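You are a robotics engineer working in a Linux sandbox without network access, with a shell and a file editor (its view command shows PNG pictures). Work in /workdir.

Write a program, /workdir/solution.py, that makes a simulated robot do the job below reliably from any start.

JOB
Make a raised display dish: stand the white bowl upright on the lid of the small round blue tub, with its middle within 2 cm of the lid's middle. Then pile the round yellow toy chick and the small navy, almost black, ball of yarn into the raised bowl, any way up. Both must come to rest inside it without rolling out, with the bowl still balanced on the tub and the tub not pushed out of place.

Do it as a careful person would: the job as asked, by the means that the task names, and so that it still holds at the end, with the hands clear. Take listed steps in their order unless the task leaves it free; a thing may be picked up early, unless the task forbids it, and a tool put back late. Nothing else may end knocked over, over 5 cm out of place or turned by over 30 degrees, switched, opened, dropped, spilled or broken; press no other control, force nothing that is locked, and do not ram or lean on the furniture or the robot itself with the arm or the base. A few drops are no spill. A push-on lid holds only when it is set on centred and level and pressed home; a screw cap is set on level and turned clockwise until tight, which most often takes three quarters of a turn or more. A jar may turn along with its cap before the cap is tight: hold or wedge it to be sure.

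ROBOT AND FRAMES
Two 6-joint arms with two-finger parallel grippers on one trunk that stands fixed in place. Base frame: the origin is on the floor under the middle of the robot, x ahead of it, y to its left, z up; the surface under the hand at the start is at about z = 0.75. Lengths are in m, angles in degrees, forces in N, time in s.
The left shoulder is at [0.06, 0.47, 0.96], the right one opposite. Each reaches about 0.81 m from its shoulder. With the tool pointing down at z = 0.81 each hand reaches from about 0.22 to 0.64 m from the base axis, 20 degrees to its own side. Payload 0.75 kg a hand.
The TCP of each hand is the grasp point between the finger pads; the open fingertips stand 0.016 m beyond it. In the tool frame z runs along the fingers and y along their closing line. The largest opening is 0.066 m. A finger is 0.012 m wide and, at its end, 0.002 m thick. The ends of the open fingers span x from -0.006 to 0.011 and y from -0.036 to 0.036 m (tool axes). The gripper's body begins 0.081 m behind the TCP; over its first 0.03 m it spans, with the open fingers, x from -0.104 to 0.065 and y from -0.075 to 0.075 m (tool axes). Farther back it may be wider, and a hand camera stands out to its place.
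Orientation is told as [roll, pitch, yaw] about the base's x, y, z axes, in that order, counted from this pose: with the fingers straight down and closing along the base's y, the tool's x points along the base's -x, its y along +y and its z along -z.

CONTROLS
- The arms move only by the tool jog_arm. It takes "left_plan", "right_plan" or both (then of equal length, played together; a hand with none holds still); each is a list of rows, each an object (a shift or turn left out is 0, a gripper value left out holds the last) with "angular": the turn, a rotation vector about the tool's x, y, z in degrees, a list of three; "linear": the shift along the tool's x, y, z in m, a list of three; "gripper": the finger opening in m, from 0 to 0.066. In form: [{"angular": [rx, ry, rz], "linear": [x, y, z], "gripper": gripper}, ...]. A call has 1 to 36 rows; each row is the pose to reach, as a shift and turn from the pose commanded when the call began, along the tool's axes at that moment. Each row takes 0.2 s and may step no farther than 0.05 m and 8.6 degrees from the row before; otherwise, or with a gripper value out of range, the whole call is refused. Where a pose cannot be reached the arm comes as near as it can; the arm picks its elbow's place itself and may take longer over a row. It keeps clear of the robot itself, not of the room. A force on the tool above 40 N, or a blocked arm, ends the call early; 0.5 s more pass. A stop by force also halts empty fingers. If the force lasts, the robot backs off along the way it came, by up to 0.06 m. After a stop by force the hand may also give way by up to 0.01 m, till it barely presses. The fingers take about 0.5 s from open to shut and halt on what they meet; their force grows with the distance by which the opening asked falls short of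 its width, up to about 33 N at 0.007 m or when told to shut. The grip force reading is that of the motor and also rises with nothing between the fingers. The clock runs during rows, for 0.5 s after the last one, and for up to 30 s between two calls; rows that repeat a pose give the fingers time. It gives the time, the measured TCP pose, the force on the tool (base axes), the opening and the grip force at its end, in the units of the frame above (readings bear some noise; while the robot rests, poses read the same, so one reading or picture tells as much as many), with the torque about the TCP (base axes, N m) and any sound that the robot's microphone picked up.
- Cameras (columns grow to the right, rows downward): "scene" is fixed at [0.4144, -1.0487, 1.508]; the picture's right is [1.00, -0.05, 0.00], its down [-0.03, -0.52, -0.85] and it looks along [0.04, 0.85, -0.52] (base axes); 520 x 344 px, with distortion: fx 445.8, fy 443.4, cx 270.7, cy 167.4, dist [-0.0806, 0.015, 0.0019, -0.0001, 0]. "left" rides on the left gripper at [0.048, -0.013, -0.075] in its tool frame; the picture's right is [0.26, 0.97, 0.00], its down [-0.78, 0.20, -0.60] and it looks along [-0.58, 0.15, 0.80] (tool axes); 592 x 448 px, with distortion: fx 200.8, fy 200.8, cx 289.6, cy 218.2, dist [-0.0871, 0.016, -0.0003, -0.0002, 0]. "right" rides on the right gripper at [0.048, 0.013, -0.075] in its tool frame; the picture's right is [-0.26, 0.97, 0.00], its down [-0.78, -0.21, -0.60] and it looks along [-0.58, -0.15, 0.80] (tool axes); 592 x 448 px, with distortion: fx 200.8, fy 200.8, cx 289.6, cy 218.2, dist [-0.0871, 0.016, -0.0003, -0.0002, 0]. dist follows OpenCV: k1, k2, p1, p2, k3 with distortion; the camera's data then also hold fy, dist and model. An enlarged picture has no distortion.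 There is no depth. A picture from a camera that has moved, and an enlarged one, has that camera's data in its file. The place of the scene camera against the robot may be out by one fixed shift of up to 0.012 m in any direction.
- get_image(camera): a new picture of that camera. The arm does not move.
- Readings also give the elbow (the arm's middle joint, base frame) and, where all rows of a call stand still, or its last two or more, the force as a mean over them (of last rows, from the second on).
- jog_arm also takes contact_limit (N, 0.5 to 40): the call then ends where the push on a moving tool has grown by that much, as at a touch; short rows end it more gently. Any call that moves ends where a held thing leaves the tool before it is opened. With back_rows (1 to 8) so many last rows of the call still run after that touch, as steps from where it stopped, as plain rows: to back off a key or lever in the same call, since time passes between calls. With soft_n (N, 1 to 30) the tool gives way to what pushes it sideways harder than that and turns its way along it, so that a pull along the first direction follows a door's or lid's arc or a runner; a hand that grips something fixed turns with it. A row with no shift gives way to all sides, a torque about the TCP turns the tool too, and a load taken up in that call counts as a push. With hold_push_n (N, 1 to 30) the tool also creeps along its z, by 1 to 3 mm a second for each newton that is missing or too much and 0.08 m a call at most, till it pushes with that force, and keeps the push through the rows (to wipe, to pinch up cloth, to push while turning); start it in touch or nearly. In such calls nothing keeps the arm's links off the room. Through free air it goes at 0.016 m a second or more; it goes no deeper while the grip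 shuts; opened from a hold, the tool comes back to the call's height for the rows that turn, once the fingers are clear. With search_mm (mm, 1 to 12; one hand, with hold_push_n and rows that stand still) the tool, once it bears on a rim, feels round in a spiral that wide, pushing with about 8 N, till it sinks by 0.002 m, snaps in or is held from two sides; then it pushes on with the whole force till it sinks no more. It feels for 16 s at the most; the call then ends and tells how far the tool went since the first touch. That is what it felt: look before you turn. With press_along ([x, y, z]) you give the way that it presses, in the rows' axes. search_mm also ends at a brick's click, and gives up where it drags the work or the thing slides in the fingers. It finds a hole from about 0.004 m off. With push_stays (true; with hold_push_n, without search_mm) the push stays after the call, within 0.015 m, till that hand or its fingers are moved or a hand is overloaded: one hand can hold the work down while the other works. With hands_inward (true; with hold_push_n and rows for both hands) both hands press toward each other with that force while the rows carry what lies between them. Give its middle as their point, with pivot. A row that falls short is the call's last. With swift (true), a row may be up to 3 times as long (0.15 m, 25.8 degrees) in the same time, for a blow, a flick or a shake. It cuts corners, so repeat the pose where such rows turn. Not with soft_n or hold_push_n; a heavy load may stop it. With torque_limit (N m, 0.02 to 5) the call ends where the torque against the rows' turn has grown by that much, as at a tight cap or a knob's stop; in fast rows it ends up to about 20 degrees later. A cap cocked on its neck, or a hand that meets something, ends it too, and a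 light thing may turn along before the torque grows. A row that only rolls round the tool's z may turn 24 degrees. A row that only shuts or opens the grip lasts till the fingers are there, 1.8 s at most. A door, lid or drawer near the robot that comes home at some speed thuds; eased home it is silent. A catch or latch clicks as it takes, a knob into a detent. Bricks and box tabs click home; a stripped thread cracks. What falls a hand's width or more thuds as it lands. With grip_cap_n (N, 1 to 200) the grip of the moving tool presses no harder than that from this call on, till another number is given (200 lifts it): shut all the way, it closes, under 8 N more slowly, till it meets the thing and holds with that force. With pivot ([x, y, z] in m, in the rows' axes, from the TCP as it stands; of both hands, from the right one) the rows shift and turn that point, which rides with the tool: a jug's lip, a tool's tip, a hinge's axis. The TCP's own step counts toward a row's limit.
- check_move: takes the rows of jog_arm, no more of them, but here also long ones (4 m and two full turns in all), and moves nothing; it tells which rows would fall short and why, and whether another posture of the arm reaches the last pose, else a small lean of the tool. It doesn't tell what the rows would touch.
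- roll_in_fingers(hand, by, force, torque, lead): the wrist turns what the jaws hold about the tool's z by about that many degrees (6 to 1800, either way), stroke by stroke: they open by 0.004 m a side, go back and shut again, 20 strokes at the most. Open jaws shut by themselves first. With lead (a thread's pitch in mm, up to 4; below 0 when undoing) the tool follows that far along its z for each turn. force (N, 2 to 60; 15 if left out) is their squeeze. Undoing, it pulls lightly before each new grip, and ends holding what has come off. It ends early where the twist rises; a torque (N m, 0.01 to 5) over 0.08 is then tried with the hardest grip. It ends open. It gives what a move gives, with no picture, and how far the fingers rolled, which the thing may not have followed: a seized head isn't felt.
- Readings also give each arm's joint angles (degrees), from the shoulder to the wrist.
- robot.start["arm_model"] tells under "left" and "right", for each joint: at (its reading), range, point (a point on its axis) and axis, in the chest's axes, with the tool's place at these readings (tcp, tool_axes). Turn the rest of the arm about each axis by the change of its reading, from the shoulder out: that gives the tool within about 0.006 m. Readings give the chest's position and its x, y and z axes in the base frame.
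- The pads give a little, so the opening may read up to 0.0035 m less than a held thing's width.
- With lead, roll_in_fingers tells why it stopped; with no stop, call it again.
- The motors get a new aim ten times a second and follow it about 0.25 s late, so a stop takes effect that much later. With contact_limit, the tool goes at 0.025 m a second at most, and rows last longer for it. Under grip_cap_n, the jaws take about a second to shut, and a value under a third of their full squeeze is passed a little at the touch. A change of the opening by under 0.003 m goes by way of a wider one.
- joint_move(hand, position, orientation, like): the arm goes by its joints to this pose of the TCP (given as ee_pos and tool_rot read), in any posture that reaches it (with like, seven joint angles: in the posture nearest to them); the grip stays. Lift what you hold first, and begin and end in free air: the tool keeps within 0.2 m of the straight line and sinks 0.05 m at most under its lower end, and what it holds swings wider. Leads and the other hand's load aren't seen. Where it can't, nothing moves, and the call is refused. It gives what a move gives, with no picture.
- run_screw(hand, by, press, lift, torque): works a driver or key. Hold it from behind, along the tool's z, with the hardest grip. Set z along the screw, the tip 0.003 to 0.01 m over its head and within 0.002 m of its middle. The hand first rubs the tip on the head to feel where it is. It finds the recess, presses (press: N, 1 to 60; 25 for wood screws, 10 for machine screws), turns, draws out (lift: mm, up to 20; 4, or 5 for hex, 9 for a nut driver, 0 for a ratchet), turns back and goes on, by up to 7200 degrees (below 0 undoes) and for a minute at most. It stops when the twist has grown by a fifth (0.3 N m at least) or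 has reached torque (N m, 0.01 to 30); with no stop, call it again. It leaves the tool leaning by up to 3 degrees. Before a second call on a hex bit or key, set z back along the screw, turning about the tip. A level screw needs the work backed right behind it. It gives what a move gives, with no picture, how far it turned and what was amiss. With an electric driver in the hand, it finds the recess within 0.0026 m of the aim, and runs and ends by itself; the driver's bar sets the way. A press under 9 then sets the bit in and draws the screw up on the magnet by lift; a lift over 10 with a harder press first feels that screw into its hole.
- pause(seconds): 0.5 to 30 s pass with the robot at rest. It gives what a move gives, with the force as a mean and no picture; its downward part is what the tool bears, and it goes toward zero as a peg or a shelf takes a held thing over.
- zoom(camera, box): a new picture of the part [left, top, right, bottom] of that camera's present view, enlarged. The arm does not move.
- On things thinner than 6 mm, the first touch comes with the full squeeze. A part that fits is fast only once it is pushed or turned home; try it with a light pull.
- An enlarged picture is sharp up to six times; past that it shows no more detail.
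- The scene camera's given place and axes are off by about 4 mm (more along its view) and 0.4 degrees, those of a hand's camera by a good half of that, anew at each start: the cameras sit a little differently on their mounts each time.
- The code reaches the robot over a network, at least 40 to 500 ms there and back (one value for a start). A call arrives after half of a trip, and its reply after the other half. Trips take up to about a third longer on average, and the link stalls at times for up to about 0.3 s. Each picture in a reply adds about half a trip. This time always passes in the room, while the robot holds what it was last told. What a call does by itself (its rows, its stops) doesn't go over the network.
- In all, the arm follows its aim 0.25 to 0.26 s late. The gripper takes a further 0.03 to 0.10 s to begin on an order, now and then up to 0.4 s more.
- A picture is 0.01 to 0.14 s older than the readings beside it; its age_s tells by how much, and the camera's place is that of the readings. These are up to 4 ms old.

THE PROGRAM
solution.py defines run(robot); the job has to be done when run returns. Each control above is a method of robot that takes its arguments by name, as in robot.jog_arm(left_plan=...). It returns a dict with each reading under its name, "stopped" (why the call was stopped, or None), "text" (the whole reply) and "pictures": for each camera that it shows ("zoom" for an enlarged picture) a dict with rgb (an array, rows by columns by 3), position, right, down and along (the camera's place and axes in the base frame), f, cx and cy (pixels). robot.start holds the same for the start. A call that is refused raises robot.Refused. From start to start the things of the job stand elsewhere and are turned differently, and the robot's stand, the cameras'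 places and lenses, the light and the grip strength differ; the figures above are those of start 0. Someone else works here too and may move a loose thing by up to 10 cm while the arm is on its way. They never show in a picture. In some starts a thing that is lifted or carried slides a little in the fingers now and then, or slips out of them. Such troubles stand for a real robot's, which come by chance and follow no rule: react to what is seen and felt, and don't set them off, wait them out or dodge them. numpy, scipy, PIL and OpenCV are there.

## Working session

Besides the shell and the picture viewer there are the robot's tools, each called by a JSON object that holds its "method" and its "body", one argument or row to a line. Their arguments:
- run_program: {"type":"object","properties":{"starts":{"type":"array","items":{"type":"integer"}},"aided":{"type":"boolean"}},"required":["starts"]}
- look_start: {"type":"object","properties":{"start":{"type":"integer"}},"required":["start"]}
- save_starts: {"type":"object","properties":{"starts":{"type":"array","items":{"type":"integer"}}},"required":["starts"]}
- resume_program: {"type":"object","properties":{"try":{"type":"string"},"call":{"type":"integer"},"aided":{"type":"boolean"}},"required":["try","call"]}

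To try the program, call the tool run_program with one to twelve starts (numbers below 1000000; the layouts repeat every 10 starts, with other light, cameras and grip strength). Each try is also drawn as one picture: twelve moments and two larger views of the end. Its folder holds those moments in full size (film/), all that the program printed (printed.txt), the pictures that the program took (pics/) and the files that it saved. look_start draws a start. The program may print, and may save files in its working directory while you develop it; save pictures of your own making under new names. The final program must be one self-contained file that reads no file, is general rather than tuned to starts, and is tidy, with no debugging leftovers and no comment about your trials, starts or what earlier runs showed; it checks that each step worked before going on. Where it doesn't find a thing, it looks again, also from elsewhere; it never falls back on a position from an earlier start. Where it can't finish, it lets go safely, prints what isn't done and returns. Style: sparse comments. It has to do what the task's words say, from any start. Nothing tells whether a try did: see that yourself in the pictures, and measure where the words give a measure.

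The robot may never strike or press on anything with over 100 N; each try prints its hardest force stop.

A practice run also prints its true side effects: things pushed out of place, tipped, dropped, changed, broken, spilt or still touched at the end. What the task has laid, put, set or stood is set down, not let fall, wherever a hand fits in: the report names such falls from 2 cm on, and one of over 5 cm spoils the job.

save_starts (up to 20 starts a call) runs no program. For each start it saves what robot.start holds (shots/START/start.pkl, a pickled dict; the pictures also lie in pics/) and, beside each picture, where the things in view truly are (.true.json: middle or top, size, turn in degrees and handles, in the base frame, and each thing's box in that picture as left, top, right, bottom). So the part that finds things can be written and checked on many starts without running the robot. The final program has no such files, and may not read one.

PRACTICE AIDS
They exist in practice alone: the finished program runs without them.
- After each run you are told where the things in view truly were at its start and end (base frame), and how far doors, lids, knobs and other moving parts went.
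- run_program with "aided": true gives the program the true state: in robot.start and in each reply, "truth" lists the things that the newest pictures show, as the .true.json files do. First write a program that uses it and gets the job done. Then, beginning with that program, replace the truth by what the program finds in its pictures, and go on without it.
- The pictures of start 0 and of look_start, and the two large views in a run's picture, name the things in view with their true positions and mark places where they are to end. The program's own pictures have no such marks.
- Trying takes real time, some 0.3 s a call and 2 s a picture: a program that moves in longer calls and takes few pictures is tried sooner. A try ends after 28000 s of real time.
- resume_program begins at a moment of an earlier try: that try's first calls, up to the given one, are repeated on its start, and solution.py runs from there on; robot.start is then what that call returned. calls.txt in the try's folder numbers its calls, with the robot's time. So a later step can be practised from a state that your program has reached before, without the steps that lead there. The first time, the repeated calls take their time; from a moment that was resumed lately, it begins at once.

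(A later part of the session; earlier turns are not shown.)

{"method": "run_program", "body": {
  "starts": [200,201,202,203,204,205,206,207,208,209]
}}

```text
start 200: the program ran to its end; ended at 131 s after 71 calls; force stops 0; side effects: none; picture: runs/024_start200/film.png
truly, at the start (base frame, m): white bowl middle [0.53, -0.232, 0.781], turned 18.0 degrees; blue tub lid middle [0.557, 0.015, 0.814], turned -146.0 degrees; yellow toy chick middle [0.579, 0.126, 0.774], turned -124.0 degrees; navy yarn ball middle [0.441, 0.164, 0.772], turned -75.0 degrees; blue tub middle [0.557, 0.015, 0.78], turned -146.0 degrees; purple toy tulip middle [0.69, -0.108, 0.767], turned -86.0 degrees
truly, at the end (base frame, m): white bowl middle [0.565, 0.013, 0.849], turned 59.0 degrees; blue tub lid middle [0.558, 0.014, 0.814], turned -146.0 degrees; yellow toy chick middle [0.578, -0.006, 0.853], turned -63.0 degrees; navy yarn ball middle [0.549, 0.026, 0.85], turned -131.0 degrees
truly, parts that move: trolley wheel turns from 0 (shut) to 360 (open) degrees: 0 at the start, 0 to 0 on the way, 0 at the end; trolley castor turns from 0 (shut) to 360 (open) degrees: 0 at the start, 0 to 0 on the way, 0 at the end
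Done.

start 201: the program ran to its end; ended at 130 s after 71 calls; force stops 0; side effects: none; picture: runs/024_start201/film.png
truly, at the start (base frame, m): white bowl middle [0.445, -0.206, 0.781], turned -8.0 degrees; blue tub lid middle [0.356, 0.105, 0.814], turned 53.0 degrees; yellow toy chick middle [0.43, 0.227, 0.774], turned -94.0 degrees; navy yarn ball middle [0.298, 0.273, 0.772], turned 99.0 degrees; blue tub middle [0.356, 0.105, 0.78], turned 53.0 degrees; purple toy tulip middle [0.64, 0.06, 0.767], turned -86.0 degrees; trolley castor middle [0.557, 0.383, 0.778], turned to 0.0 degrees (shut 0.0, open 360.0); trolley wheel middle [0.552, 0.383, 0.765], turned to 0.0 degrees (shut 0.0, open 360.0)
truly, at the end (base frame, m): white bowl middle [0.355, 0.104, 0.849], turned 62.0 degrees; blue tub lid middle [0.356, 0.105, 0.814], turned 53.0 degrees; yellow toy chick middle [0.366, 0.095, 0.85], turned -13.0 degrees; navy yarn ball middle [0.334, 0.128, 0.849], turned 63.0 degrees; blue tub middle [0.356, 0.105, 0.78], turned 53.0 degrees
truly, parts that move: trolley castor turns from 0 (shut) to 360 (open) degrees: 0 at the start, 0 to 0 on the way, 0 at the end; trolley wheel turns from 0 (shut) to 360 (open) degrees: 0 at the start, 0 to 0 on the way, 0 at the end; trolley castor turns from 0 (shut) to 360 (open) degrees: 0 at the start, 0 to 0 on the way, 0 at the end; trolley wheel turns from 0 (shut) to 360 (open) degrees: 0 at the start, 0 to 0 on the way, 0 at the end; trolley castor turns from 0 (shut) to 360 (open) degrees: 0 at the start, 0 to 0 on the way, 0 at the end; trolley wheel turns from 0 (shut) to 360 (open) degrees: 0 at the start, 0 to 0 on the way, 0 at the end
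Done.

start 202: the program ran to its end; ended at 135 s after 66 calls; force stops 0; side effects: none; picture: runs/024_start202/film.png
truly, at the start (base frame, m): white bowl middle [0.55, -0.274, 0.781], turned -178.0 degrees; blue tub lid middle [0.583, 0.005, 0.814], turned -21.0 degrees; yellow toy chick middle [0.64, 0.189, 0.774], turned 16.0 degrees; navy yarn ball middle [0.456, 0.065, 0.772], turned -127.0 degrees; blue tub middle [0.583, 0.005, 0.78], turned -21.0 degrees
truly, at the end (base frame, m): white bowl middle [0.584, 0.007, 0.849], turned -125.0 degrees; blue tub lid middle [0.584, 0.005, 0.814], turned -22.0 degrees; yellow toy chick middle [0.602, -0.011, 0.854], turned 26.0 degrees; navy yarn ball middle [0.571, 0.017, 0.847], turned -126.0 degrees
truly, parts that move: trolley castor turns from 0 (shut) to 360 (open) degrees: 0 at the start, 0 to 0 on the way, 0 at the end; trolley wheel turns from 0 (shut) to 360 (open) degrees: 0 at the start, 0 to 0 on the way, 0 at the end; trolley castor turns from 0 (shut) to 360 (open) degrees: 0 at the start, 0 to 0 on the way, 0 at the end; trolley wheel turns from 0 (shut) to 360 (open) degrees: 0 at the start, 0 to 0 on the way, 0 at the end; trolley castor turns from 0 (shut) to 360 (open) degrees: 0 at the start, 0 to 0 on the way, 0 at the end; trolley wheel turns from 0 (shut) to 360 (open) degrees: 0 at the start, 0 to 0 on the way, 0 at the end; top white drawer unit drawer slides from 0 (shut) to 475 (open) mm: 0 at the start, 0 to 0 on the way, 0 at the end; second white drawer unit drawer slides from 0 (shut) to 475 (open) mm: -0 at the start, -0 to -0 on the way, -0 at the end
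Done.

start 203: the program ran to its end; ended at 123 s after 71 calls; force stops 0; side effects: none; picture: runs/024_start203/film.png
truly, at the start (base frame, m): white bowl middle [0.353, -0.207, 0.781], turned 81.0 degrees; blue tub lid middle [0.36, 0.005, 0.814], turned -12.0 degrees; yellow toy chick middle [0.507, 0.243, 0.774], turned -162.0 degrees; navy yarn ball middle [0.395, 0.156, 0.772], turned -32.0 degrees; blue tub middle [0.36, 0.005, 0.78], turned -12.0 degrees
truly, at the end (base frame, m): white bowl middle [0.356, 0.007, 0.849], turned -172.0 degrees; yellow toy chick middle [0.367, -0.007, 0.852], turned 164.0 degrees; navy yarn ball middle [0.339, 0.032, 0.847], turned 17.0 degrees; blue tub middle [0.36, 0.005, 0.78], turned -12.0 degrees
truly, parts that move: trolley castor turns from 0 (shut) to 360 (open) degrees: 0 at the start, 0 to 0 on the way, 0 at the end; trolley wheel turns from 0 (shut) to 360 (open) degrees: 0 at the start, 0 to 0 on the way, 0 at the end; trolley castor turns from 0 (shut) to 360 (open) degrees: 0 at the start, 0 to 0 on the way, 0 at the end; trolley wheel turns from 0 (shut) to 360 (open) degrees: 0 at the start, 0 to 0 on the way, 0 at the end; trolley castor turns from 0 (shut) to 360 (open) degrees: 0 at the start, 0 to 0 on the way, 0 at the end; trolley wheel turns from 0 (shut) to 360 (open) degrees: 0 at the start, 0 to 0 on the way, 0 at the end
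Done.

start 204: the program ran to its end; ended at 134 s after 71 calls; force stops 0; side effects: none; picture: runs/024_start204/film.png
truly, at the start (base frame, m): white bowl middle [0.394, -0.25, 0.781], turned -110.0 degrees; blue tub lid middle [0.44, -0.013, 0.814], turned -88.0 degrees; yellow toy chick middle [0.413, 0.316, 0.774], turned 16.0 degrees; navy yarn ball middle [0.306, 0.229, 0.772], turned 123.0 degrees; blue tub middle [0.44, -0.013, 0.78], turned -88.0 degrees; purple toy tulip middle [0.541, 0.001, 0.767], turned -86.0 degrees
truly, at the end (base frame, m): white bowl middle [0.439, -0.018, 0.849], turned -41.0 degrees; yellow toy chick middle [0.454, -0.032, 0.853], turned -15.0 degrees; navy yarn ball middle [0.423, 0.0, 0.847], turned 116.0 degrees; blue tub middle [0.44, -0.012, 0.78], turned -88.0 degrees
truly, parts that move: trolley castor turns from 0 (shut) to 360 (open) degrees: 0 at the start, 0 to 0 on the way, 0 at the end; trolley wheel turns from 0 (shut) to 360 (open) degrees: 0 at the start, 0 to 0 on the way, 0 at the end; trolley castor turns from 0 (shut) to 360 (open) degrees: 0 at the start, 0 to 0 on the way, 0 at the end; trolley wheel turns from 0 (shut) to 360 (open) degrees: 0 at the start, 0 to 0 on the way, 0 at the end; trolley castor turns from 0 (shut) to 360 (open) degrees: 0 at the start, 0 to 0 on the way, 0 at the end; trolley wheel turns from 0 (shut) to 360 (open) degrees: 0 at the start, 0 to 0 on the way, 0 at the end
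Done.

start 205: the program ran to its end; ended at 205 s after 101 calls; force stops 0; side effects: none; picture: runs/024_start205/film.png
truly, at the start (base frame, m): white bowl middle [0.324, -0.327, 0.781], turned 0.0 degrees; blue tub lid middle [0.562, -0.035, 0.814], turned -107.0 degrees; yellow toy chick middle [0.572, 0.138, 0.774], turned 74.0 degrees; navy yarn ball middle [0.334, 0.187, 0.772], turned 145.0 degrees; top white drawer unit drawer middle [0.469, -0.22, 0.639], slid to 0.0 (shut 0.0, open 0.475); blue tub middle [0.562, -0.035, 0.78], turned -107.0 degrees
truly, at the end (base frame, m): white bowl middle [0.561, -0.044, 0.849], turned 106.0 degrees; blue tub lid middle [0.562, -0.035, 0.814], turned -107.0 degrees; yellow toy chick middle [0.584, -0.028, 0.855], turned -13.0 degrees; navy yarn ball middle [0.543, -0.058, 0.847], turned 103.0 degrees
truly, parts that move: top white drawer unit drawer slides from 0 (shut) to 475 (open) mm: 0 at the start, 0 to 0 on the way, 0 at the end; trolley castor turns from 0 (shut) to 360 (open) degrees: 0 at the start, 0 to 0 on the way, 0 at the end; trolley wheel turns from 0 (shut) to 360 (open) degrees: 0 at the start, 0 to 0 on the way, 0 at the end; trolley castor turns from 0 (shut) to 360 (open) degrees: 0 at the start, 0 to 0 on the way, 0 at the end; trolley wheel turns from 0 (shut) to 360 (open) degrees: 0 at the start, 0 to 0 on the way, 0 at the end; trolley castor turns from 0 (shut) to 360 (open) degrees: 0 at the start, 0 to 0 on the way, 0 at the end; trolley wheel turns from 0 (shut) to 360 (open) degrees: 0 at the start, 0 to 0 on the way, 0 at the end; trolley castor turns from 0 (shut) to 360 (open) degrees: 0 at the start, 0 to 0 on the way, 0 at the end
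Done.

start 206: the program ran to its end; ended at 124 s after 71 calls; force stops 0; side effects: none; picture: runs/024_start206/film.png
truly, at the start (base frame, m): white bowl middle [0.498, -0.197, 0.781], turned -144.0 degrees; blue tub lid middle [0.463, 0.009, 0.814], turned -123.0 degrees; yellow toy chick middle [0.46, 0.306, 0.774], turned 140.0 degrees; navy yarn ball middle [0.32, 0.057, 0.772], turned 42.0 degrees; blue tub middle [0.463, 0.009, 0.78], turned -123.0 degrees; top white drawer unit drawer middle [0.469, -0.12, 0.639], slid to 0.0 (shut 0.0, open 0.475); purple toy tulip middle [0.629, 0.001, 0.767], turned -86.0 degrees
truly, at the end (base frame, m): white bowl middle [0.461, 0.009, 0.849], turned -92.0 degrees; yellow toy chick middle [0.477, -0.009, 0.853], turned 118.0 degrees; navy yarn ball middle [0.442, 0.032, 0.847], turned 20.0 degrees; blue tub middle [0.463, 0.01, 0.78], turned -123.0 degrees
truly, parts that move: top white drawer unit drawer slides from 0 (shut) to 475 (open) mm: 0 at the start, 0 to 0 on the way, 0 at the end; trolley castor turns from 0 (shut) to 360 (open) degrees: 0 at the start, 0 to 0 on the way, 0 at the end; trolley wheel turns from 0 (shut) to 360 (open) degrees: 0 at the start, 0 to 0 on the way, 0 at the end; trolley castor turns from 0 (shut) to 360 (open) degrees: 0 at the start, 0 to 0 on the way, 0 at the end; trolley wheel turns from 0 (shut) to 360 (open) degrees: 0 at the start, 0 to 0 on the way, 0 at the end; trolley castor turns from 0 (shut) to 360 (open) degrees: 0 at the start, 0 to 0 on the way, 0 at the end; trolley wheel turns from 0 (shut) to 360 (open) degrees: 0 at the start, 0 to 0 on the way, 0 at the end; second white drawer unit drawer slides from 0 (shut) to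 475 (open) mm: -0 at the start, -0 to -0 on the way, -0 at the end
Done.

start 207: the program ran to its end; ended at 198 s after 92 calls; force stops 0; side effects: none; picture: runs/024_start207/film.png
truly, at the start (base frame, m): white bowl middle [0.44, -0.387, 0.781], turned 175.0 degrees; blue tub lid middle [0.503, -0.122, 0.814], turned -177.0 degrees; yellow toy chick middle [0.559, 0.116, 0.774], turned -44.0 degrees; navy yarn ball middle [0.366, -0.05, 0.772], turned 143.0 degrees; blue tub middle [0.503, -0.122, 0.78], turned -177.0 degrees; purple toy tulip middle [0.69, -0.175, 0.767], turned -86.0 degrees
truly, at the end (base frame, m): white bowl middle [0.505, -0.124, 0.849], turned -108.0 degrees; blue tub lid middle [0.502, -0.121, 0.814], turned -177.0 degrees; yellow toy chick middle [0.519, -0.116, 0.852], turned -99.0 degrees; navy yarn ball middle [0.482, -0.14, 0.847], turned 52.0 degrees; blue tub middle [0.502, -0.121, 0.78], turned -177.0 degrees
truly, parts that move: trolley castor turns from 0 (shut) to 360 (open) degrees: 0 at the start, 0 to 0 on the way, 0 at the end; trolley wheel turns from 0 (shut) to 360 (open) degrees: 0 at the start, 0 to 0 on the way, 0 at the end; trolley wheel turns from 0 (shut) to 360 (open) degrees: 0 at the start, 0 to 0 on the way, 0 at the end; trolley wheel turns from 0 (shut) to 360 (open) degrees: 0 at the start, 0 to 0 on the way, 0 at the end; trolley castor turns from 0 (shut) to 360 (open) degrees: 0 at the start, 0 to 0 on the way, 0 at the end; trolley castor turns from 0 (shut) to 360 (open) degrees: 0 at the start, 0 to 0 on the way, 0 at the end
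Done.

start 208: the program ran to its end; ended at 149 s after 71 calls; force stops 0; side effects: none; picture: runs/024_start208/film.png
truly, at the start (base frame, m): white bowl middle [0.393, -0.26, 0.781], turned -141.0 degrees; blue tub lid middle [0.399, -0.046, 0.814], turned -93.0 degrees; yellow toy chick middle [0.361, 0.272, 0.774], turned -156.0 degrees; navy yarn ball middle [0.333, 0.119, 0.772], turned -154.0 degrees; blue tub middle [0.399, -0.046, 0.78], turned -93.0 degrees; purple toy tulip middle [0.545, -0.049, 0.767], turned -86.0 degrees
truly, at the end (base frame, m): white bowl middle [0.397, -0.049, 0.849], turned -80.0 degrees; yellow toy chick middle [0.412, -0.072, 0.854], turned -176.0 degrees; navy yarn ball middle [0.385, -0.038, 0.848], turned 162.0 degrees; blue tub middle [0.399, -0.046, 0.78], turned -93.0 degrees
truly, parts that move: trolley castor turns from 0 (shut) to 360 (open) degrees: 0 at the start, 0 to 0 on the way, 0 at the end; trolley wheel turns from 0 (shut) to 360 (open) degrees: 0 at the start, 0 to 0 on the way, 0 at the end; trolley wheel turns from 0 (shut) to 360 (open) degrees: 0 at the start, 0 to 0 on the way, 0 at the end; trolley wheel turns from 0 (shut) to 360 (open) degrees: 0 at the start, 0 to 0 on the way, 0 at the end
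Done.

start 209: the program ran to its end; ended at 215 s after 91 calls; force stops 0; side effects: none; picture: runs/024_start209/film.png
truly, at the start (base frame, m): white bowl middle [0.538, -0.232, 0.781], turned -14.0 degrees; blue tub lid middle [0.566, -0.049, 0.814], turned 151.0 degrees; yellow toy chick middle [0.443, 0.114, 0.774], turned -142.0 degrees; navy yarn ball middle [0.384, 0.055, 0.772], turned -135.0 degrees; blue tub middle [0.566, -0.049, 0.78], turned 151.0 degrees; slate grey hand towel middle [0.716, -0.623, 0.816], its own corners [[0.87, -0.579, 0.837], [0.518, -0.596, 0.735], [0.559, -0.737, 0.819], [0.889, -0.765, 0.753]], 26% lying open
truly, at the end (base frame, m): white bowl middle [0.57, -0.049, 0.849], turned 28.0 degrees; blue tub lid middle [0.565, -0.049, 0.814], turned 151.0 degrees; yellow toy chick middle [0.589, -0.031, 0.854], turned 138.0 degrees; navy yarn ball middle [0.557, -0.06, 0.847], turned -155.0 degrees
truly, parts that move: trolley castor turns from 0 (shut) to 360 (open) degrees: 0 at the start, 0 to 0 on the way, 0 at the end; trolley wheel turns from 0 (shut) to 360 (open) degrees: 0 at the start, 0 to 0 on the way, 0 at the end; top white drawer unit drawer slides from 0 (shut) to 475 (open) mm: 0 at the start, 0 to 0 on the way, 0 at the end; second white drawer unit drawer slides from 0 (shut) to 475 (open) mm: -0 at the start, -0 to -0 on the way, -0 at the end
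Done.
```

```bash
cd /workdir && cmp solution.py my/final_v3.py && echo same && wc -l solution.py && ls runs | tail -15 && grep -nE "open\(|truth|pickle|imwrite|\.save|np\.load" solution.py
```

```text
same
1266 solution.py
023_start71
023_start73
023_start76
023_start77
023_start85
024_start200
024_start201
024_start202
024_start203
024_start204
024_start205
024_start206
024_start207
024_start208
024_start209
```

```bash
cd /workdir && sed -n 1,640p solution.py
```

```text
"""Stands the bowl on the tub's lid, then lays the chick and the ball of yarn into it."""
import contextlib
import itertools

import cv2
import numpy as np
from scipy.spatial.transform import Rotation

UP = np.array([0.0, 0.0, 1.0])
TOOL_DOWN = np.diag([-1.0, 1.0, -1.0])
OPEN = 0.066
TABLE = 0.75
STAND_EDGE = 0.19
MIDDLE = np.array([0.47, 0.0, TABLE])

RIM_RADIUS, BOWL_FLOOR, WALL_LEAN = 0.082, 0.008, 19.0
BOWL_WALL = np.array([(0.0, 0.005), (0.034, 0.005), (0.055, 0.014), (0.066, 0.021), (0.073, 0.029), (0.082, 0.058)])
# The outside of the bowl: radius, height, and how far the surface faces down.
BOWL_SKIN = np.array([(0.036, 0.0, 90), (0.036, 0.0, 60), (0.057, 0.013, 58), (0.067, 0.0195, 50), (0.072, 0.0245, 38),
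                      (0.075, 0.030, 22), (0.083, 0.055, 18)])
TUB_RADIUS, LID_RADIUS = 0.040, 0.0435
RADIUS = {"chick": 0.019, "ball": 0.0236}
LUMPS = {"bowl": 0.001, "tub": 0.0007, "wall": 0.001, "chick": 0.0005, "ball": 0.0015}
# Each thing's place is the middle of its rim, lid or body, this high over its foot.
HEIGHT = {"tub": 0.068, "bowl": 0.060, "chick": 0.030, "ball": 0.0225}
LID = TABLE + HEIGHT["tub"]

norm = np.linalg.norm


class Setback(Exception):
    """A step did not work."""


def unit(v):
    return v / norm(v, axis=-1, keepdims=True)


def turn(vector):
    return Rotation.from_rotvec(vector, degrees=True).as_matrix()


def rotvec(matrix):
    return Rotation.from_matrix(matrix).as_rotvec(degrees=True)


def heading(degrees):
    return np.array([np.cos(np.radians(degrees)), np.sin(np.radians(degrees)), 0.0])


def azimuth(v):
    return float(np.degrees(np.arctan2(v[1], v[0])))


def at_height(p, z):
    return np.array([p[0], p[1], z])


def apart(p, q):
    return norm((p - q)[..., :2], axis=-1)


def ramp(x, low, high):
    return np.clip((x - low) / (high - low), 0, 1).astype(np.float32)


def aimed(bearing, lean, roll):
    """Tool axes with the fingers leaning from straight down toward a bearing."""
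    return turn(bearing * UP) @ turn([0, -lean, 0]) @ TOOL_DOWN @ turn(roll * UP)


def loft(sections, step=0.006):
    """Points on the skin of a solid given as rectangles (x0, x1, y0, y1, z)."""
    points = []
    for first, second in zip(sections, sections[1:]):
        for x0, x1, y0, y1, z in np.linspace(first, second, int(abs(first[4] - second[4]) / step) + 2):
            xs, ys = (np.linspace(a, b, int((b - a) / (2 * step)) + 2) for a, b in ((x0, x1), (y0, y1)))
            points += [(x, y, z) for x in xs for y in ys if x in (x0, x1) or y in (y0, y1)]
    return np.array(points)


FINGER = loft([(-0.003, 0.009, 0.0, 0.002, 0.016), (-0.021, 0.021, 0.005, 0.023, -0.034),
               (-0.026, 0.030, 0.006, 0.026, -0.048), (-0.018, 0.024, 0.007, 0.027, -0.072)])
RAIL = loft([(-0.02, 0.022, -0.075, 0.075, -0.072), (-0.035, 0.033, -0.075, 0.075, -0.1)], 0.01)
WRIST = loft([(-0.036, 0.025, -0.035, 0.035, -0.1), (-0.036, 0.036, -0.036, 0.036, -0.23)], 0.03)
BRACKET = loft([(-0.105, -0.035, -0.026, 0.026, -0.094), (-0.115, -0.035, -0.026, 0.026, -0.14)], 0.02)
CAMERA = loft([(0.042, 0.066, 0.003, 0.027, -0.068), (0.042, 0.066, 0.003, 0.027, -0.093)])


class Link:
    """The robot and its newest readings."""

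    def __init__(self, robot):
        self.robot, self.state = robot, robot.start

    def call(self, control, **arguments):
        try:
            reply = getattr(self.robot, control)(**arguments)
        except self.robot.Refused as refusal:
            raise Setback(f"{control} was refused: {refusal}") from refusal
        if "left_ee_pos" in reply:
            self.state = reply
        return reply


class Arm:
    """One arm, driven so as to make up for the offsets and the slack of its joints."""

    JOINTS = [0, 1, 3, 4, 5, 6]
    STILL = np.array([0.05, 0.06, 0.08, 0.2, 0.15, 0.3])
    HAND, REACH = 0.2, 0.59

    def __init__(self, link, side):
        self.link, self.side = link, side
        self.sign = 1 if side == "left" else -1
        model = link.state["arm_model"][side]
        chest, origin = np.array(link.state["chest axes"]), np.array(link.state["chest position"])
        self.home = np.array(model["at"])[self.JOINTS]
        self.limits = np.array(model["range"])[self.JOINTS] + [3, -3]
        self.points = np.array(model["point"])[self.JOINTS] @ chest + origin
        self.axes = unit(np.array(model["axis"])[self.JOINTS] @ chest)
        self.home_tcp = np.array(model["tcp"]) @ chest + origin
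        self.home_tool = turn(rotvec((np.array(model["tool_axes"]) @ chest).T))
        self.shoulder = self.points[1]
        self.lens = np.array([0.048, -0.013 * self.sign, -0.075])
        self.offset = np.zeros(6)
        self.aim = self.reading()
        # How far each joint's aim has to lead it, turning down (row 0) and up (row 1).
        self.lead = np.array([[-0.15, -1.3, -0.5, -0.4, -0.25, -0.3], [0.2, 0.75, 0.4, 0.3, 0.25, 0.4]])

    def reading(self):
        state = self.link.state
        coarse = np.array(state[self.side + "_joint angles"])[self.JOINTS]
        tool = Rotation.from_euler("xyz", state[self.side + "_tool_rot"], degrees=True).as_matrix() @ TOOL_DOWN
        fine = self.inverse(np.array(state[self.side + "_ee_pos"]), tool, coarse)
        return coarse if fine is None or np.abs(fine - coarse).max() > 0.3 else fine

    def joints(self):
        return self.reading() + self.offset

    def pose(self):
        return self.forward(self.joints())

    def width(self):
        return self.link.state[self.side + "_width"]

    def chain(self, q):
        rot, shift, points, axes = np.eye(3), np.zeros(3), [], []
        for step, point, axis in zip(turn(self.axes * (q - self.home)[:, None]), self.points, self.axes):
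            points.append(rot @ point + shift)
            axes.append(rot @ axis)
            shift = shift + rot @ (point - step @ point)
            rot = rot @ step
        return rot @ self.home_tcp + shift, rot @ self.home_tool, np.array(points), np.array(axes)

    def forward(self, q):
        return self.chain(q)[:2]

    def inverse(self, p, tool, seed):
        q = np.array(seed, float)
        for _ in range(40):
            tcp, rot, points, axes = self.chain(q)
            error = np.r_[p - tcp, np.radians(rotvec(tool @ rot.T))]
            if np.abs(error).max() < 1e-5:
                return q
            jacobian = np.radians(np.vstack([np.cross(axes, tcp - points).T, axes.T]))
            step = np.linalg.solve(jacobian.T @ jacobian + 1e-9 * np.eye(6), jacobian.T @ error)
            q += step * min(1.0, 20.0 / np.abs(step).max())
        return None

    def allowed(self, q):
        return q is not None and np.all((q > self.limits[:, 0]) & (q < self.limits[:, 1])) and q[4] > 10

    def stretch(self, p, tool):
        """How far the wrist is from the shoulder; endless where the arm would be folded up."""
        wrist = p - self.HAND * tool[:, 2]
        return norm(wrist - self.shoulder) if apart(wrist, self.shoulder) > 0.19 else np.inf

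    def posture(self, p, tool):
        """Joint angles for a pose, with elbow and wrist up, or None."""
        swing = azimuth(p - self.HAND * tool[:, 2] - self.shoulder) - azimuth(self.points[4] - self.shoulder)
        seed = np.array([self.home[0] + swing * self.axes[0, 2], 15, 90, 0, 65, 0])
        _, rot, _, axes = self.chain(seed)
        seed[5] = rotvec(tool @ rot.T) @ axes[5]
        q = self.inverse(p, tool, seed)
        if q is not None:
            q[5] = (q[5] + 180) % 360 - 180
        return q if self.allowed(q) else None

    def strain(self, p, tool):
        """How badly a pose suits the wrist: it should be neither nearly straight nor near the end of its roll."""
        q = self.posture(p, tool)
        return np.inf if q is None else max(0, 30 - q[4]) / 8 + max(0, abs(q[5]) - 135) / 10

    def hand_parts(self, width):
        finger = FINGER + [0, width / 2, 0]
        return [finger, finger * [1, -1, 1], RAIL, WRIST, BRACKET, CAMERA * [1, -self.sign, 1]]

    def body(self, p, tool):
        """A few points on the hand and along the arm."""
        hand = p + np.vstack(self.hand_parts(OPEN))[::7] @ tool.T
        return np.vstack([hand, np.linspace(p - self.HAND * tool[:, 2], self.shoulder, 8)])

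    def room(self, p, tool, points):
        return apart(self.body(p, tool)[:, None], points).min()

    def solids(self, camera):
        """Convex pieces, with margins, that cover what this arm hides from a camera."""
        p, tool, joints, _ = self.chain(self.joints())
        parts = [p + part @ tool.T for part in self.hand_parts(self.width())]
        if camera == self.side:
            return [(part, 0.002) for part in parts[:2]]
        return [(part, 0.006) for part in parts] + [(joints[[1, 2]], 0.06), (joints[[2, 4]], 0.04)]

    def route(self, p, tool, speed):
        """Joint angles row by row: along the straight line if the arm can keep to it."""
        path = [self.joints()]
        p0, tool0 = self.forward(path[0])
        swing = rotvec(tool @ tool0.T)

        def eased(rows):
            return (1 - np.cos(np.linspace(0, np.pi, int(1.3 * rows) + 2)[1:])) / 2

        for part in eased(max(norm(p - p0) / 0.2, norm(swing) / 50) / speed):
            path.append(self.inverse(p0 + part * (p - p0), turn(part * swing) @ tool0, path[-1]))
            if not self.allowed(path[-1]) or np.abs(path[-1] - path[-2]).max() > 20:
                goal = self.posture(p, tool)
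                if goal is None:
                    raise Setback(f"a pose is out of the {self.side} arm's reach")
                rows = max(norm(p - p0) / 0.2, np.abs(goal - path[0]).max() / 50) / speed
                return path[0] + np.r_[0, eased(rows)][:, None] * (goal - path[0])

    def move(self, p, tool=None, speed=0.15, touching=False):
        path = self.route(p, self.pose()[1] if tool is None else tool, speed) - self.offset
        expected, aim, way, aims = path[0], self.aim, np.full(6, -1), []
        for q in path[1:]:
            moves = np.abs(q - expected) > self.STILL
            way = np.where(moves, q > expected, way)
            aim = np.where(moves, q + self.lead[way, range(6)], aim)
            expected = np.where(moves, q, expected)
            aims.append(aim)
        self.play(aims + [aim, aim])
        if not touching:
            moved = np.flatnonzero(way >= 0)
            self.lead[way[moved], moved] += 0.8 * (expected - self.reading())[moved]

    def lower(self, p, tool, speed):
        """A move that may end at a touch."""
        try:
            self.move(p, tool, speed, touching=True)
        except Setback:
            if norm(self.pose()[0] - p) > 0.012:
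                raise

    def settle(self, p, tool, speed=0.08, within=0.002):
        for _ in range(3):
            self.move(p, tool, speed)
            if norm(self.pose()[0] - p) < within:
                return

    def play(self, aims):
        path = [self.aim]
        for aim in aims:
            (p0, tool0), (p, tool) = self.forward(path[-1]), self.forward(aim)
            parts = int(max(norm(p - p0) / 0.045, norm(rotvec(tool0.T @ tool)) / 7.0)) + 1
            path += list(np.linspace(path[-1], aim, parts + 1)[1:])
        for first in range(1, len(path), 36):
            p0, tool0 = self.forward(self.aim)
            rows = [{"linear": (tool0.T @ (p - p0)).tolist(), "angular": rotvec(tool0.T @ tool).tolist()}
                    for p, tool in map(self.forward, path[first:first + 36])]
            self.aim = path[first:first + 36][-1]
            self.jog(rows)

    def jog(self, rows, **options):
        stopped = self.link.call("jog_arm", **{self.side + "_plan": rows}, **options)["stopped"]
        if stopped:
            self.aim = self.reading()
            raise Setback(f"the {self.side} arm was stopped: {stopped}")

    def fingers(self, width, rows=1, **options):
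        widths = np.clip(np.linspace(self.width(), width, rows + 1)[1:], 0, OPEN)
        self.jog([{"gripper": float(w)} for w in (*widths, width)], **options)


ANGLES = np.linspace(0, 2 * np.pi, 96, endpoint=False)[:, None]
STAR = unit(np.array([way for way in itertools.product((-1.0, 0.0, 1.0), repeat=3) if any(way)]))
SKIN_STEPS = np.vstack([np.linspace(low, high, count, endpoint=False)
                        for low, high, count in zip(BOWL_SKIN, BOWL_SKIN[1:], (8, 0, 3, 3, 4, 6))])


def ring(axis):
    first = unit(np.cross(axis, [0.8, 0.6, 0.0] if abs(axis[2]) > 0.1 else UP))
    return np.cos(ANGLES) * first + np.sin(ANGLES) * np.cross(axis, first)


def outline(name, centre, axis, eye):
    """Points on the outline of a thing seen from eye, their normals, and the half widths of its edges."""
    if name in RADIUS:
        sight, sine = unit(centre - eye), min(0.9, RADIUS[name] / norm(centre - eye))
        normals = ring(sight) * np.sqrt(1 - sine ** 2) - sine * sight
        return centre + RADIUS[name] * normals, normals, 0 * normals
    if name in ("tub", "wall"):
        back = unit(at_height(centre - eye, 0))
        side = np.cross(back, UP)
        arc = np.linspace(-1.6, 1.6, 48)[:, None] if name == "tub" else np.linspace(2.0, 2 * np.pi - 2.0, 16)[:, None]
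        out = np.cos(arc) * back + np.sin(arc) * side
        drop = np.linspace(0.015, 0.045, 8)[:, None] * UP
        pieces = [(TUB_RADIUS * side - drop, unit(drop)), (-TUB_RADIUS * side - drop, -unit(drop))]
        if name == "tub":
            pieces += [(LID_RADIUS * out - 0.001 * UP, np.cross(UP, out))]
        else:
            pieces += [(LID_RADIUS * out - 0.007 * UP, np.cross(out, UP)),
                       (0.038 * out - 0.065 * UP, np.cross(UP, out))]
        points, tangents = map(np.vstack, zip(*pieces))
        return centre + points, unit(np.cross(tangents, eye - centre - points)), 0 * points
    out = ring(axis)
    rim = centre + RIM_RADIUS * out
    rim_normals = unit(np.cross(np.cross(axis, out), eye - rim))
    radius, height, dip = SKIN_STEPS.T[..., None, None]
    skin = centre + radius * out + (height - HEIGHT[name]) * axis
    normals = np.cos(np.radians(dip)) * out - np.sin(np.radians(dip)) * axis
    grazed = np.abs((normals * unit(eye - skin)).sum(-1)) < 0.03
    widths = 0.002 * rim_normals * np.abs((rim_normals * out).sum(1, keepdims=True))
    skin, normals = skin[grazed], normals[grazed]
    return np.vstack([rim, skin]), np.vstack([rim_normals, normals]), np.vstack([widths, 0 * skin])


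def standing(height_doubt, tilt_doubt, doubt=0.05):
    """Covariance of the place and tilt of an upright thing."""
    return np.diag([doubt, doubt, height_doubt, tilt_doubt, tilt_doubt]) ** 2


def solid(name, centre, axis=UP):
    """Points and a margin that cover the bowl or a toy."""
    if name in RADIUS:
        return centre[None], RADIUS[name] + 0.006
    return np.vstack([centre + out * ring(axis)[::4] + (up - HEIGHT["bowl"]) * axis for out, up in BOWL_WALL]), 0.008


class Sighting:
    def __init__(self, centre, axis, score, seen):
        self.centre, self.axis, self.score, self.seen = centre, axis, score, seen
< truncated lines 344-379 >
... STAR).reshape(-1, 3)
        points = points[unit(points - self.eye) @ self.axes[2] > 0.35]
        if len(points):
            cv2.fillConvexPoly(self.clear, cv2.convexHull(self.project(points).round().astype(np.int32)), 0)

    def project(self, points):
        local = (points - self.eye) @ self.axes.T
        depth = np.maximum(local[..., 2], 1e-6)
        x, y = np.clip(local[..., 0] / depth, -4, 4), np.clip(local[..., 1] / depth, -4, 4)
        k1, k2, p1, p2, k3 = self.dist
        r = x * x + y * y
        gain = 1 + r * (k1 + r * (k2 + r * k3))
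        bent = [x * gain + 2 * p1 * x * y + p2 * (r + 2 * x * x), y * gain + 2 * p2 * x * y + p1 * (r + 2 * y * y)]
        return np.stack(bent, -1) * self.focal + self.middle

    def sample(self, image, points):
        uv = self.project(points).astype(np.float32)
        return cv2.remap(image, uv.reshape(len(uv), -1, 2), None, cv2.INTER_LINEAR).reshape(uv.shape[:-1])

    def candidates(self, name, around, reach):
        cell = 0.002
        steps = np.arange(-reach - 0.1, reach + 0.1, cell)
        x, y = np.meshgrid(steps, steps)
        grid = around + np.stack([x, y, 0 * x], -1)
        flat = self.sample(self.maps[name], grid)
        clear = cv2.erode(self.sample(self.clear, grid), np.ones((3, 3)))
        if name == "bowl":
            gy, gx = np.gradient(flat)
            edges = clear * (gx + 1j * gy) ** 2 / (gx * gx + gy * gy + 0.015 ** 2)
            steps = np.arange(-48, 49) * cell
            spot = steps + 1j * steps[:, None]
            kernel = np.exp(-((abs(spot) - RIM_RADIUS) / 0.004) ** 2 + 2j * np.angle(spot))
            vote = cv2.filter2D(edges.real, -1, kernel.real) + cv2.filter2D(edges.imag, -1, kernel.imag)
            vote /= abs(kernel).sum()
        elif name == "wall":
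            front = grid + 0.03 * unit((self.eye - grid) * [1, 1, 0]) - 0.037 * UP
            vote = cv2.GaussianBlur(self.sample(self.maps[name] * self.clear, front), (0, 0), 0.03 / cell)
        else:
            size = RADIUS.get(name, LID_RADIUS) / cell
            flat = cv2.GaussianBlur(flat * clear, (0, 0), 0.15 * size)
            vote = np.mean([ramp(np.minimum(flat, np.roll(flat, (0.5 * step).round().astype(int), (0, 1)))
                                 - np.roll(flat, (1.7 * step).round().astype(int), (0, 1)), 0.1, 0.8)
                            for step in size * ring(UP)[::8, :2]], axis=0)
            vote = cv2.GaussianBlur(vote, (0, 0), 0.3 * size)
        peaks = (vote == cv2.dilate(vote, np.ones((11, 11)))) & (vote > 0.05) & (np.hypot(x, y) <= reach)
        return grid[peaks][np.argsort(-vote[peaks])[:int(3 + 30 * reach)]]

    def refine(self, name, centre, axis, doubt, expected):
        """Fits place, tilt and size to the edges near the outline."""
        upright, swell = axis, 0.0
        pixel = norm(centre - self.eye) / self.focal[0]
        prior = np.eye(6) / (LUMPS[name] ** 2 + (0.4 * pixel) ** 2)
        prior[:5, :5] = np.linalg.inv(doubt)
        for span in (0.012, 0.010, 0.008, 0.006, 0.005, 0.004, 0.003, 0.002):
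            span = max(min(span, 12 * pixel), 2 * pixel, 4 * LUMPS[name])
            points, normals, widths = outline(name, centre, axis, self.eye)
            offsets = np.linspace(-span, span, 25)
            lines = points[:, None] + (swell + offsets[:, None]) * normals[:, None]
            strength = np.mean([self.edge(name, lines + side * widths[:, None], normals[:, None], pixel)
                                for side in ((-1, 1) if widths.any() else (0,))], axis=0)
            best = np.argmax(strength * np.exp(-(offsets / span) ** 2), axis=1)
            weight = trust = ramp(strength[np.arange(len(best)), best], 0.3, 1.0)
            rows = np.c_[normals, np.radians(np.cross(points - centre, normals))[:, :2], np.ones(len(points))]
            pull = np.r_[expected - centre, np.degrees(np.cross(axis, upright))[:2], -swell]
            for _ in range(5):
                weighted = rows.T * weight / (0.7 * span) ** 2
                step = np.linalg.solve(weighted @ rows + prior, weighted @ offsets[best] + prior @ pull)
                weight = trust / (1 + ((offsets[best] - rows @ step) / (0.6 * span)) ** 2) ** 2
            centre, axis, swell = centre + step[:3], turn([step[3], step[4], 0]) @ axis, swell + step[5]
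        return self.rate(name, centre, axis)

    def edge(self, name, points, normals, pixel):
        step = normals * (pixel if name == "bowl" else max(pixel, 0.001))
        fall = self.sample(self.maps[name], points - step) - self.sample(self.maps[name], points + step)
        clear = self.sample(self.clear, points - step) * self.sample(self.clear, points + step) > 0.99
        return clear * (np.sqrt(np.abs(fall) / 0.06) if name == "bowl" else fall / 0.3)

    def rate(self, name, centre, axis):
        pixel = norm(centre - self.eye) / self.focal[0]
        points, normals, widths = outline(name, centre, axis, self.eye)
        gap = normals * (max(pixel, 0.001) + 2 * LUMPS[name])
        clear = self.sample(self.clear, points + gap) * self.sample(self.clear, points - gap) > 0.99
        inner = (points + (points.mean(0) if name == "wall" else centre)) / 2
        if name == "bowl":
            lines = points[:, None] + np.linspace(-1, 1, 7)[:, None] * (0.35 * gap + widths)[:, None]
            tangents = unit(np.cross(normals, points - self.eye))
            across, along = (np.mean(self.edge(name, lines, way[:, None], pixel) ** 4, 1)
                             for way in (normals, tangents))
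            good = (across - 2 * along) / (across + 2 * along + 0.15)
            good *= ramp(self.sample(self.grey, points - gap), 0.3, 0.5)
            inner = np.vstack([inner, (inner + points) / 2])
            shown = self.sample(self.clear, inner) > 0.99
            good *= ramp(((self.sample(self.grey, inner) < 0.35) & shown).sum() / (shown.sum() + 10), 0.7, 0.35)
        else:
            inside, outside, core = (self.sample(self.maps[name], p) for p in (points - gap, points + gap, inner))
            good = ramp(np.minimum(inside, core) - outside, 0.15, 0.5)
            if name == "tub":
                front = unit(at_height(self.eye - centre, 0))
                wall = centre + TUB_RADIUS * front - np.linspace(0.02, 0.055, 8)[:, None] * UP
                teal = self.maps["wall"]
                blue = ramp(self.sample(teal, wall).max() - np.median(self.sample(teal, inner)), 0.09, 0.3)
                from_above = unit(self.eye - centre)[2] > 0.93
                good *= ramp(self.sample(self.grey, inner), 0.25, 0.4) * (0.9 if from_above else 0.4 + 0.6 * blue)
            else:
                good *= ramp(core, 0.5, 0.85)
            if name == "ball":
                around = centre + 2 * (points - centre)
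                dim = (self.sample(self.grey, around) < 0.4) & (self.sample(self.clear, around) > 0.99)
                good *= ramp(dim.mean(), 0.9, 0.2)
        return Sighting(centre, axis, good[clear].sum() / (clear.sum() + 0.3 * (~clear).sum()), clear.mean())

    def find(self, name, around, reach, height_doubt=0.0002, tilt_doubt=0.05):
        """The best match within reach of a point, at about that point's height."""
        levels = [0, -0.012, 0.012] if name == "bowl" and height_doubt > 0.004 else [0]
        # From low down, the tub's blue wall shows better than its lid.
        parts = [name, "wall"] if name == "tub" and unit(self.eye - around)[2] < 0.7 else [name]
        fits = [self.refine(part, start, UP, standing(height_doubt, tilt_doubt), at_height(start, around[2]))
                for part in parts for level in levels
                for start in (around + level * UP, *self.candidates(part, around + level * UP, reach))]
        fits = [fit for fit in fits
                if fit.score > 0.5 and fit.seen > 0.3 and apart(fit.centre, around) < reach + 0.01
                and abs(fit.centre[2] - around[2]) < 0.01 + 3 * height_doubt and fit.centre[0] > STAND_EDGE + 0.01]
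        return max(fits, key=lambda fit: fit.score, default=None)


class World:
    """A Kalman filter over the places of the things and the errors of joints and cameras."""

    SLOT = {"left": slice(0, 9), "right": slice(9, 18), "scene": slice(18, 24),
            "tub": slice(24, 27), "bowl": slice(27, 30), "chick": slice(30, 33), "ball": slice(33, 36)}
    ARM_DOUBT = np.array([0.9, 0.9, 1.3, 2.5, 2.5, 4.0, 0.0015, 0.0015, 0.0015])
    ARM_DRIFT = np.array([0.08, 0.1, 0.15, 0.4, 0.4, 0.6, 0, 0, 0])

    def __init__(self, link, arms):
        self.link, self.arms = link, arms
        self.mean = np.zeros(36)
        self.cov = np.diag(np.r_[self.ARM_DOUBT, self.ARM_DOUBT, [0.006] * 3, [0.3] * 3, [1.0] * 12] ** 2)
        self.known = set()
        self.last_joints = {side: arm.reading() for side, arm in arms.items()}
        self.scene = link.state["pictures"]["scene"]
        for side, arm in arms.items():
            # The joints' errors nearly cancel at the fingertips.
            self.update(self.camera_rows(side, arm.pose()[0])[0], np.zeros(3), 0.006 ** 2 * np.eye(3))

    def __getitem__(self, name):
        return self.mean[self.SLOT[name]].copy()

    def assume(self, name, centre, doubt, height_doubt):
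        slot = self.SLOT[name]
        self.mean[slot] = centre
        self.cov[slot, :] = self.cov[:, slot] = 0
        self.cov[slot, slot] = np.diag([doubt, doubt, height_doubt]) ** 2
        self.known.add(name)

    def drift(self, side, amount):
        self.cov[self.SLOT[side], self.SLOT[side]] += np.diag(amount * self.ARM_DRIFT) ** 2

    def camera_rows(self, camera, point):
        """How a camera's errors shift and turn what it sees at a point."""
        shift, spin = np.zeros((3, 36)), np.zeros((3, 36))
        if camera == "scene":
            axes = np.radians(np.eye(3))
            shift[:, self.SLOT[camera]] = np.c_[np.eye(3), np.cross(axes, point - self.scene["position"]).T]
            spin[:, self.SLOT[camera]] = np.c_[np.zeros((3, 3)), axes]
        else:
            _, tool, points, axes = self.arms[camera].chain(self.arms[camera].joints())
            shift[:, self.SLOT[camera]] = np.c_[np.radians(np.cross(axes, point - points)).T, tool]
            spin[:, self.SLOT[camera]] = np.c_[np.radians(axes).T, np.zeros((3, 3))]
        return -shift, -spin

    def update(self, rows, surprise, noise, gate=np.inf):
        spread = np.linalg.inv(rows @ self.cov @ rows.T + noise)
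        if surprise @ spread @ surprise > gate:
            return False
        gain = self.cov @ rows.T @ spread
        keep = np.eye(36) - gain @ rows
        self.mean = self.mean + gain @ surprise
        self.cov = keep @ self.cov @ keep.T + gain @ noise @ gain.T
        for side, arm in self.arms.items():
            arm.offset = self[side][:6]
        return True

    def view(self, camera, picture):
        error, eye = self[camera], np.array(picture["position"])
        if camera == "scene":
            spin, eye = turn(error[3:]), eye + error[:3]
        else:
            arm = self.arms[camera]
            self.drift(camera, np.clip(np.abs(arm.reading() - self.last_joints[camera]).max() / 25, 0.2, 1.5))
            self.last_joints[camera] = arm.reading()
            (p0, tool0), (p, tool) = arm.forward(arm.reading()), arm.pose()
            spin = tool @ tool0.T
            eye = p + spin @ (eye - p0) + tool @ error[6:]
        picture = {**picture, "position": eye, **{key: spin @ picture[key] for key in ("right", "down", "along")}}
        view = View(picture)
        for arm in self.arms.values():
            for solid in arm.solids(camera):
                view.hide(*solid)
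        view.camera, view.belief = camera, self.mean.copy()
        return view

    def look(self, camera):
        return self.view(camera, self.link.call("get_image", camera=camera)["pictures"][camera])

    def close_up(self, point, half=0.12):
        whole = View(self.scene)
        middle, half = whole.project(point), half * whole.focal[0] / norm(point - whole.eye)
        low, high = (np.clip(middle + sign * half, 0, whole.size).astype(int) for sign in (-1, 1))
        if np.any(high - low < 20):
            return self.look("scene")
        reply = self.link.call("zoom", camera="scene", box=[*low.tolist(), *high.tolist()])
        return self.view("scene", reply["pictures"]["zoom"])

    def absorb(self, view, name, sighting):
        """Takes a sighting in, unless it is too far from where the thing was."""
        shift, spin = self.camera_rows(view.camera, sighting.centre)
        rows = shift.copy()
        rows[:, self.SLOT[name]] = np.eye(3)
        learnt = self.mean - view.belief
        sight, distance = unit(sighting.centre - view.eye), norm(sighting.centre - view.eye)
        across = norm([0.0008, LUMPS[name], 0.4 * distance / view.focal[0]]) / sighting.seen
        along = distance * (0.3 if view.camera == "scene" else 0.02 if name == "bowl" else 0.05) / sighting.seen
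        noise = across ** 2 * np.eye(3) + along ** 2 * np.outer(sight, sight)
        if not self.update(rows, sighting.centre - self[name] - shift @ learnt, noise, gate=20):
            return False
        if name == "bowl" and view.camera != "scene":
            surprise = np.cross(UP, sighting.axis) - spin @ (self.mean - view.belief)
            self.update(spin[:2], surprise[:2], (0.035 / sighting.seen) ** 2 * np.eye(2), gate=9)
        return True

    def sight(self, view, name, reach):
        """Looks for a thing near where it is believed to be."""
        rows = self.camera_rows(view.camera, self[name])[0]
        around = self[name] + rows @ (self.mean - view.belief)
        rows[:, self.SLOT[name]] = np.eye(3)
        doubt = np.sqrt(np.diag(rows @ self.cov @ rows.T))
        height_doubt = doubt[2] if view.camera == "scene" else 0.004 + 2 * doubt[2]
        reach += min(0.05, 2 * doubt[:2].max())
        return view.find(name, around, reach, height_doubt, 2.0 if name == "bowl" else 0.05)

    def confirm(self, view, names):
        """Those of the things that the view shows in their places."""
        confirmed = set()
        for name in HEIGHT:
            if name in names and name in self.known:
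                sighting = self.sight(view, name, 0.015)
                if sighting and sighting.seen > 0.45 and self.absorb(view, name, sighting):
                    confirmed.add(name)
        return confirmed

    def follow(self, view, name, reach=0.12):
        """Finds a thing that may have moved; tells how far it has, or None if it is not seen."""
        sighting = self.sight(view, name, reach)
        if sighting is None:
            return None
        if self.absorb(view, name, sighting):
            return 0.0
        before = self[name]
        self.assume(name, before, 0.2, np.sqrt(self.cov[self.SLOT[name], self.SLOT[name]][2, 2]))
        return apart(before, self[name]) if self.absorb(view, name, sighting) else None

    def clearance(self, points, without):
```

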